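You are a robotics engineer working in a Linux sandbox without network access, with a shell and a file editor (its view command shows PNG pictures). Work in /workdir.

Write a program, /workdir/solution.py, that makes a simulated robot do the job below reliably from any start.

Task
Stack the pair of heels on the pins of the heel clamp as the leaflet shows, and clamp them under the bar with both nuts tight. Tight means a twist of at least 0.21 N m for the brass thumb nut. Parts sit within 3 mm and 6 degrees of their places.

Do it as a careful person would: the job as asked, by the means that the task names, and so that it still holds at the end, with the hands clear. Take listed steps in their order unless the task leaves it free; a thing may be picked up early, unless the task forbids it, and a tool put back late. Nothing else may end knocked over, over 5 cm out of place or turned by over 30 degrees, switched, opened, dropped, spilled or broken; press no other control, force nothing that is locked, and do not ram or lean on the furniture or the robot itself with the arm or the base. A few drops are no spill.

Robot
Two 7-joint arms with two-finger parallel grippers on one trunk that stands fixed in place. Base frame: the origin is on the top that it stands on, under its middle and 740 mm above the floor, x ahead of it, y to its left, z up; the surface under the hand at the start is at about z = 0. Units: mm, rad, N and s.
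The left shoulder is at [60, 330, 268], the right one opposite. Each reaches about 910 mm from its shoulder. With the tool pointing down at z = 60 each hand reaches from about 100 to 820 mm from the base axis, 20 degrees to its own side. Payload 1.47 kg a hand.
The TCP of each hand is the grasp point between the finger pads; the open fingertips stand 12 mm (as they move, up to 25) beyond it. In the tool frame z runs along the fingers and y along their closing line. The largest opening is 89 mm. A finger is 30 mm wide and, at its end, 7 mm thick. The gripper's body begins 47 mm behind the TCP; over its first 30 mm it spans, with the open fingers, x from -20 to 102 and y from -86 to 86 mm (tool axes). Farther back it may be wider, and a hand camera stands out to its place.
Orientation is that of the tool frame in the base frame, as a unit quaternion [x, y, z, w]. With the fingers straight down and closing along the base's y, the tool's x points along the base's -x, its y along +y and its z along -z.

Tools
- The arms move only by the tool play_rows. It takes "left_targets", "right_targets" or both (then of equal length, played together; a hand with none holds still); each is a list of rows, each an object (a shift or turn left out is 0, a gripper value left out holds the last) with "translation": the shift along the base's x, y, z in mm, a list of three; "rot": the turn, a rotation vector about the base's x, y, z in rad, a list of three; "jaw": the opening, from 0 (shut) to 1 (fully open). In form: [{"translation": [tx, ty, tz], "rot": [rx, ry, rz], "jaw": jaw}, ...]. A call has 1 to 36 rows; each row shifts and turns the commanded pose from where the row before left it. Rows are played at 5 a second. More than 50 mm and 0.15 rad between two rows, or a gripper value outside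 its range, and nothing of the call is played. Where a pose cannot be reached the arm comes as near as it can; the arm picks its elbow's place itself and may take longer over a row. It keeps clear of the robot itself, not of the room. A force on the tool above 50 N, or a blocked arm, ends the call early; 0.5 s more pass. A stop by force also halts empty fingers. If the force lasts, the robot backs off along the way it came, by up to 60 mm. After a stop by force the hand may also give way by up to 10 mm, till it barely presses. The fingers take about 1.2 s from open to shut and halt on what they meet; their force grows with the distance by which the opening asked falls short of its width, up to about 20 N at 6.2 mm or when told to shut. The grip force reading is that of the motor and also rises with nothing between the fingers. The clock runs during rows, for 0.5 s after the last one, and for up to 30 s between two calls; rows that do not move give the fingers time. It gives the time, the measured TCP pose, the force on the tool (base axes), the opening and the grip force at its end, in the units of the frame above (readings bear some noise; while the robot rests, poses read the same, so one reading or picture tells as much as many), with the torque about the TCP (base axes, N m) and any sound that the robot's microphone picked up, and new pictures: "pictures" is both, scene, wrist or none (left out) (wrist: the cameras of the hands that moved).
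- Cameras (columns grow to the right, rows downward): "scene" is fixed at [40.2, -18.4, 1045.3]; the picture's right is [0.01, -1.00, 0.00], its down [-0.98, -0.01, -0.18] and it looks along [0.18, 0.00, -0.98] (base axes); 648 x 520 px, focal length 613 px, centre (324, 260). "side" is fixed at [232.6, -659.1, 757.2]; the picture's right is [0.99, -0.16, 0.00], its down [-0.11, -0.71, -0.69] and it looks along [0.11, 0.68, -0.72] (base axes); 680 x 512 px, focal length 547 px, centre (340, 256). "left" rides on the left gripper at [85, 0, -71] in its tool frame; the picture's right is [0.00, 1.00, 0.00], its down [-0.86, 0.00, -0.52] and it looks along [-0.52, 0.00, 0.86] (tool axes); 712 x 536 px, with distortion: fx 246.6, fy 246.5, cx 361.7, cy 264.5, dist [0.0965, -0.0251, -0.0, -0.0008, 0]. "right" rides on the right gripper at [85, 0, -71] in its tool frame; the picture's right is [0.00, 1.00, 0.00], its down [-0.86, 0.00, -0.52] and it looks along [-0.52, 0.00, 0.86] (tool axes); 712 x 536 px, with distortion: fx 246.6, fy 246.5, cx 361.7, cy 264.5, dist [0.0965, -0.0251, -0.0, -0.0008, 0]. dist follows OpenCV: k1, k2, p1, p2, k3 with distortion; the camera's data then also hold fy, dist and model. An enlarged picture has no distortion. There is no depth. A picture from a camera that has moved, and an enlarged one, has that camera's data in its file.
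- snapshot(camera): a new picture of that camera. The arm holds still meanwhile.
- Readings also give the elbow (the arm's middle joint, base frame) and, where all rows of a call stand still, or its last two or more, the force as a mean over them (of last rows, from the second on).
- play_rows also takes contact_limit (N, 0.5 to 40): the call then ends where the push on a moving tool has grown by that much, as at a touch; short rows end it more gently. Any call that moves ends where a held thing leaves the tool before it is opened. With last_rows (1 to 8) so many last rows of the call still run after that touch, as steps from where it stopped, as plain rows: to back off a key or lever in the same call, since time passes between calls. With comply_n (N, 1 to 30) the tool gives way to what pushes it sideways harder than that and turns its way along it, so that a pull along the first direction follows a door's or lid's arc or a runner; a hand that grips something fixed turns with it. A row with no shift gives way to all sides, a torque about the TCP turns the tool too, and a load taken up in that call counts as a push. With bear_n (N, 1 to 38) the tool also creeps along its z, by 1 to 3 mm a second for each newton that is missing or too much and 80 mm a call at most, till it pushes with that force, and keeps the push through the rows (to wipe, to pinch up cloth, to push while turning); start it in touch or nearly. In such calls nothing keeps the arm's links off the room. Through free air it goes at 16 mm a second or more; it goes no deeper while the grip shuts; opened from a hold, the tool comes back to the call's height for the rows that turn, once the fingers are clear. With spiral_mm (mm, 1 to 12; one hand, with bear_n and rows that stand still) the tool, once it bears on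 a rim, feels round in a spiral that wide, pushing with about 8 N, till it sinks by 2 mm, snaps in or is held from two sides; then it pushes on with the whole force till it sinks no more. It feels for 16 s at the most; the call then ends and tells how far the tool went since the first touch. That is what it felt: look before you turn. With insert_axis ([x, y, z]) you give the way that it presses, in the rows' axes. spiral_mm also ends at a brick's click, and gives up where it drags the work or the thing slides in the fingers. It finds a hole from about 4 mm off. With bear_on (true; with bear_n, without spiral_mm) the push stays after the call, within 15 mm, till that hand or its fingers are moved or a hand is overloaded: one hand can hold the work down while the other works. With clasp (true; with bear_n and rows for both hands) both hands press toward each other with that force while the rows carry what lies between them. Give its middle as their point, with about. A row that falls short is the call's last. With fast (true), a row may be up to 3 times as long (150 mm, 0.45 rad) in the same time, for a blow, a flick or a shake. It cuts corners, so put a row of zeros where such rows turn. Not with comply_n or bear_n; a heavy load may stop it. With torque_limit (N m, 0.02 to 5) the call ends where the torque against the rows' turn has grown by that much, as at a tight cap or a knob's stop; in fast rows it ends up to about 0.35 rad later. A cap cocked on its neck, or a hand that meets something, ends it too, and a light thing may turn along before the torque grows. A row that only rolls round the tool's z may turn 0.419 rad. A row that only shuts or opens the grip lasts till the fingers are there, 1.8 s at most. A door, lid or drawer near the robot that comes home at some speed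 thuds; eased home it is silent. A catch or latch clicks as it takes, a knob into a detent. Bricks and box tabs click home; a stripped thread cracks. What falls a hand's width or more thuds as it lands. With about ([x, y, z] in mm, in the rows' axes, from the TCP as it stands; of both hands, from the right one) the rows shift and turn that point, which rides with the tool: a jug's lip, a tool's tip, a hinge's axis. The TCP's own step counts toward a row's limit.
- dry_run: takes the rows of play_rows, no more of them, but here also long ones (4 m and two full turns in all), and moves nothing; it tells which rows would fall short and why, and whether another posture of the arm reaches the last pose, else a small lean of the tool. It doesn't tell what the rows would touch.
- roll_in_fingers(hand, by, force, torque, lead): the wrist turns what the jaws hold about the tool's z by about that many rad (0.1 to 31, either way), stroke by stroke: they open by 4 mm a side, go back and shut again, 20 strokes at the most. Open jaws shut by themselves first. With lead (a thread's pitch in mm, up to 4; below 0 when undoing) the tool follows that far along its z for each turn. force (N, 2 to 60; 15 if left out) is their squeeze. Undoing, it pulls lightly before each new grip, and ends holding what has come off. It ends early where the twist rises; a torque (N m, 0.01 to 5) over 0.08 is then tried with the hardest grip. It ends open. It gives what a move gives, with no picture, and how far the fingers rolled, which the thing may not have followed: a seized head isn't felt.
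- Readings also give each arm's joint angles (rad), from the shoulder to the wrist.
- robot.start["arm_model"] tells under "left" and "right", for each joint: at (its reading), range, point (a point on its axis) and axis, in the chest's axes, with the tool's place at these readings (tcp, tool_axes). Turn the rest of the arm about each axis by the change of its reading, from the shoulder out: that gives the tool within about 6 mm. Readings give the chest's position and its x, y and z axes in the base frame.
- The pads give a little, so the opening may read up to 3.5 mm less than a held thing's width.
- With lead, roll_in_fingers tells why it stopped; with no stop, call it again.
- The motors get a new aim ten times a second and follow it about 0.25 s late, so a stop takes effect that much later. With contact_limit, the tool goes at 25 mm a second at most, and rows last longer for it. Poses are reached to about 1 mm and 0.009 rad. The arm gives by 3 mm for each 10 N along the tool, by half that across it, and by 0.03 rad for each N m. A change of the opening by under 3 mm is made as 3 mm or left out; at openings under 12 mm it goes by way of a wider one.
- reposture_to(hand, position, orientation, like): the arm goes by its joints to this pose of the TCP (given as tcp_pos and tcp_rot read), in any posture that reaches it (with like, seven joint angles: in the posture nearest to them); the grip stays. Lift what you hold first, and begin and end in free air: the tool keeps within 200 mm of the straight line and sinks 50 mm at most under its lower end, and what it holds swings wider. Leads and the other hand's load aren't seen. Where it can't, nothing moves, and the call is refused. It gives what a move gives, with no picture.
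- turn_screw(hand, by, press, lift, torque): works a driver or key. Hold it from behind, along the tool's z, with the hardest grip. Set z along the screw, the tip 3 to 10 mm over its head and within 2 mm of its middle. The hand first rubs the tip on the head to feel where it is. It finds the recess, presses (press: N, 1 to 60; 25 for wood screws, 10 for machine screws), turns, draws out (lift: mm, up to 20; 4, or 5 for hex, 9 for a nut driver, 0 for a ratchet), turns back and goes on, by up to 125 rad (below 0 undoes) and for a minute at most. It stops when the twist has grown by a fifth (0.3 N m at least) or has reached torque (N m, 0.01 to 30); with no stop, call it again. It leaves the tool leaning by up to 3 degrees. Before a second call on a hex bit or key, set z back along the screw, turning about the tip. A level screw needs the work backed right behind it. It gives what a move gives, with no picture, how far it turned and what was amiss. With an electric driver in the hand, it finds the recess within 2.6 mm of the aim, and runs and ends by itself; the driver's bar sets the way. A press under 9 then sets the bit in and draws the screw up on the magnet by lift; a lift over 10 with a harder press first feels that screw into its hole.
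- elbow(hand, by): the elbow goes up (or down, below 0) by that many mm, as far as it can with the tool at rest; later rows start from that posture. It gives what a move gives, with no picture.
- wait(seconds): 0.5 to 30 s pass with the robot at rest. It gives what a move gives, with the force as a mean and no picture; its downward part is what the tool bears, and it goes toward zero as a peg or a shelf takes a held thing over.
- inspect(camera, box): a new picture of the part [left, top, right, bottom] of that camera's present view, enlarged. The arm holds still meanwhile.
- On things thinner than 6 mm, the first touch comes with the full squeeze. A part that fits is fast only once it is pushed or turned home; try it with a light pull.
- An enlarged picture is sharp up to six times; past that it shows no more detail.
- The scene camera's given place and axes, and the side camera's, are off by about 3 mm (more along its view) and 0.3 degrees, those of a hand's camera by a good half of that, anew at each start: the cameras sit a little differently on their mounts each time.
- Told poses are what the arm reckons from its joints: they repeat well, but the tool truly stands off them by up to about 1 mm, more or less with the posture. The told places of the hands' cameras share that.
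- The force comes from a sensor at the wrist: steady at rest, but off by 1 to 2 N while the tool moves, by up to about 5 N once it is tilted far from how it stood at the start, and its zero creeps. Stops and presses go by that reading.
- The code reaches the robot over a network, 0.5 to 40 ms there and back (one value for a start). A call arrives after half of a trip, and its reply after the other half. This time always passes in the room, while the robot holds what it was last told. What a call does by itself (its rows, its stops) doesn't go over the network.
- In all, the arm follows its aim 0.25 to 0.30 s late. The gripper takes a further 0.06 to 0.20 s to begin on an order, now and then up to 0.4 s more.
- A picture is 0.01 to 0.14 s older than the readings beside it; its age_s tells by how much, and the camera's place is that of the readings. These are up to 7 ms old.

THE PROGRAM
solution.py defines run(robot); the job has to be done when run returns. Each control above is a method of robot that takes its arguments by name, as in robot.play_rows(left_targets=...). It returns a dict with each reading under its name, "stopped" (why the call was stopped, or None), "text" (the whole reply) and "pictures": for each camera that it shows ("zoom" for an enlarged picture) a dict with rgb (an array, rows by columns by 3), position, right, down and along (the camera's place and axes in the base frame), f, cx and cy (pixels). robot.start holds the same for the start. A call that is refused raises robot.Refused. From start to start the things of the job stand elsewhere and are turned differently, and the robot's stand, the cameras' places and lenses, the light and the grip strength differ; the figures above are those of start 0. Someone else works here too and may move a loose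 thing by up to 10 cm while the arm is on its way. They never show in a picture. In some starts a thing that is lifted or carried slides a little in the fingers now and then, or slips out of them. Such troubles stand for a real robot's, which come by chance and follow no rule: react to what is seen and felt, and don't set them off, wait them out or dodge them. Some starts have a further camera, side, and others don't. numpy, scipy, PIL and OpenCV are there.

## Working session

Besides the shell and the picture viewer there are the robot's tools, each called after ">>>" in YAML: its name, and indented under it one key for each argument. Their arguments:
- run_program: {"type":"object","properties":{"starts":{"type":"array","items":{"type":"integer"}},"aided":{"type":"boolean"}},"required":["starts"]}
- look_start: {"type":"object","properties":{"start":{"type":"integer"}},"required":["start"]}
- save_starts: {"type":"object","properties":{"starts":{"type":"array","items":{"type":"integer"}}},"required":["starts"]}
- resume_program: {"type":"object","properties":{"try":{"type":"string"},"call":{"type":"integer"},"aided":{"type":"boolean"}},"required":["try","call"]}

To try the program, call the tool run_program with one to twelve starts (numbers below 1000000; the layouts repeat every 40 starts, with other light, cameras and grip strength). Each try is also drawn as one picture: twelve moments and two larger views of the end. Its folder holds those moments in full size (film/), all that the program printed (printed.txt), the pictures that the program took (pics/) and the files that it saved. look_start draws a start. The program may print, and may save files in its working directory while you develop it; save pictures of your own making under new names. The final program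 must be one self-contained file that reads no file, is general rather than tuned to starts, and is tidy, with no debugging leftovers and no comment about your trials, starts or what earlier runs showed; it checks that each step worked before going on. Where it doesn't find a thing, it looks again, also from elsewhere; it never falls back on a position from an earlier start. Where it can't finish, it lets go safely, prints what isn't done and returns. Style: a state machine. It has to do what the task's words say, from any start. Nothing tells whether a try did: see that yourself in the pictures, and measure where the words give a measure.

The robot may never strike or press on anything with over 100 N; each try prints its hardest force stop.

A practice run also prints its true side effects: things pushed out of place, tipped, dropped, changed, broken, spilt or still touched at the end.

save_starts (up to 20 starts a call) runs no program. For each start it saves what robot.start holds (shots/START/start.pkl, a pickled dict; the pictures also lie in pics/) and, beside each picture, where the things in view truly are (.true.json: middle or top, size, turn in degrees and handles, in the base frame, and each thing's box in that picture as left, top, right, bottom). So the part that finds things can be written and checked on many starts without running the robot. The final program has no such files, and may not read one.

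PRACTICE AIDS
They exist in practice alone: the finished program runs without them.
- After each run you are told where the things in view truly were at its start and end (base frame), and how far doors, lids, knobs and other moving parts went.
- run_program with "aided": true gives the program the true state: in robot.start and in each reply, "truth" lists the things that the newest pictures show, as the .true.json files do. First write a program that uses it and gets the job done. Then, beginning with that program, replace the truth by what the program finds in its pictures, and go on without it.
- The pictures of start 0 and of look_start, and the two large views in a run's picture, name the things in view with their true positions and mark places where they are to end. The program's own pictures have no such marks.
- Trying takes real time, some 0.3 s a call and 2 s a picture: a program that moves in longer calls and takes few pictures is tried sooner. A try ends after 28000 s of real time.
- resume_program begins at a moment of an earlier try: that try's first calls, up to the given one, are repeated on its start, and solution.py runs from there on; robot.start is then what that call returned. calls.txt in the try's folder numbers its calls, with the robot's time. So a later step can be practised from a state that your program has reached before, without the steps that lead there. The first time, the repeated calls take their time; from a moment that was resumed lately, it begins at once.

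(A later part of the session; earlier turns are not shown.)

```bash
cd /workdir && grep -E "PROBE|target|fit" runs/011_start24/log.txt | cut -c1-220; sed -n 2,8p runs/011_start24/log.txt | cut -c1-250
```

```text
target [338.39  49.77  69.47]
PROBE 0 0 start [-0.35  0.58 -0.73] end [ 0.11  0.09 10.57] F [ 1.44  0.23 -0.1 ] False
PROBE 0 -0.6 start [-0.52 -0.   -0.63] end [ 0.03  0.2  10.67] F [ 3.1   0.64 -0.7 ] False
PROBE 0 0.6 start [ 0.78 -0.06 -0.23] end [ 0.16 -0.42 11.07] F [0.22 0.17 0.2 ] False
PROBE 0 -1.2 start [-1.86  0.56  0.27] end [-2.44 -0.09  2.97] F [ 0.1  -0.01 -0.2 ] True
PROBE 0 1.2 start [ 1.97  0.61 -1.23] end [1.03 0.19 9.77] F [-2.89 -0.56  0.3 ] False
PROBE 0 -1.8 start [-1.56  0.52 -0.53] end [-0.2   0.03 10.07] F [ 2.85  0.27 -0.5 ] False
PROBE 0 1.8 start [ 2.38 -0.15 -0.64] end [1.02 0.09 9.07] F [-3.34 -0.11 -0.7 ] False
PROBE 1 0 start [ 0.69 -0.05 -0.13] end [ 0.5  -0.05 10.77] F [ 0.19 -0.12  0.3 ] False
PROBE 1 -0.6 start [ 0.78 -0.06 -0.13] end [ 0.59 -0.16 10.97] F [0.11 0.09 0.3 ] False
PROBE 1 0.6 start [ 0.28  0.81 -0.03] end [ 0.55  0.34 11.07] F [0.33 0.26 0.4 ] False
PROBE 1 -1.2 start [ 1.09 -0.9   0.36] end [ 0.72 -0.78 10.86] F [0.02 0.2  0.6 ] False
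PROBE 1 1.2 start [0.91 1.84 0.57] end [ 0.47  0.56 10.57] F [-0.26 -2.99 -0.51] False
PROBE 1 -1.8 start [ 0.6  -1.65  0.86] end [ 0.51 -0.86 11.66] F [-0.56  2.89 -0.69] False
PROBE 1 1.8 start [0.74 2.06 0.57] end [ 0.66  0.43 10.77] F [ 0.19 -4.35 -1.11] False
   fit wide lift v[1] [339.    53.29  42.77 173.27   0.48] sup0.87 seen0.86 moved[0.25 0.28 0.26] 0.2
   c73 t106.8 play l n1 d[ 0.47  0.37 -1.41] r[ 0.1 -0.  -0. ]  -> [338.8, 50.3, 70.2] F[-0.1, 0.3, -0.3] T[-0.05, -0.02, -0.01] o54.7 g27.2 
   c74 t109.0 play l n8 d[  0.   0. -11.] r[ 0.  0. -0.] {'contact_limit': 9.0} -> [338.3, 49.9, 58.9] F[-1.4, 0.4, 0.1] T[-0.02, 0.03, -0.01] o54.7 g27.7 
PROBE 0 0 start [-0.35  0.58 -0.73] end [ 0.11  0.09 10.57] F [ 1.44  0.23 -0.1 ] False
   c75 t109.8 play l n1 d[ 0.  0. 11.] r[0. 0. 0.]  -> [338.4, 50.0, 69.3] F[-0.4, 0.3, -0.4] T[-0.04, -0.06, -0.02] o54.7 g28.0 
   c76 t110.5 play l n1 d[ 0.6  -0.07  0.  ] r[0. 0. 0.]  -> [338.9, 49.7, 70.1] F[-0.3, 0.3, -0.3] T[-0.05, -0.04, -0.02] o54.7 g28.1 
   c77 t112.7 play l n8 d[  0.   0. -11.] r[0. 0. 0.] {'contact_limit': 9.0} -> [338.4, 50.0, 58.8] F[-3.0, 1.0, 0.7] T[-0.06, 0.03, -0.01] o54.7 g27.5 
PROBE 0 -0.6 start [-0.52 -0.   -0.63] end [ 0.03  0.2  10.67] F [ 3.1   0.64 -0.7 ] False
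```

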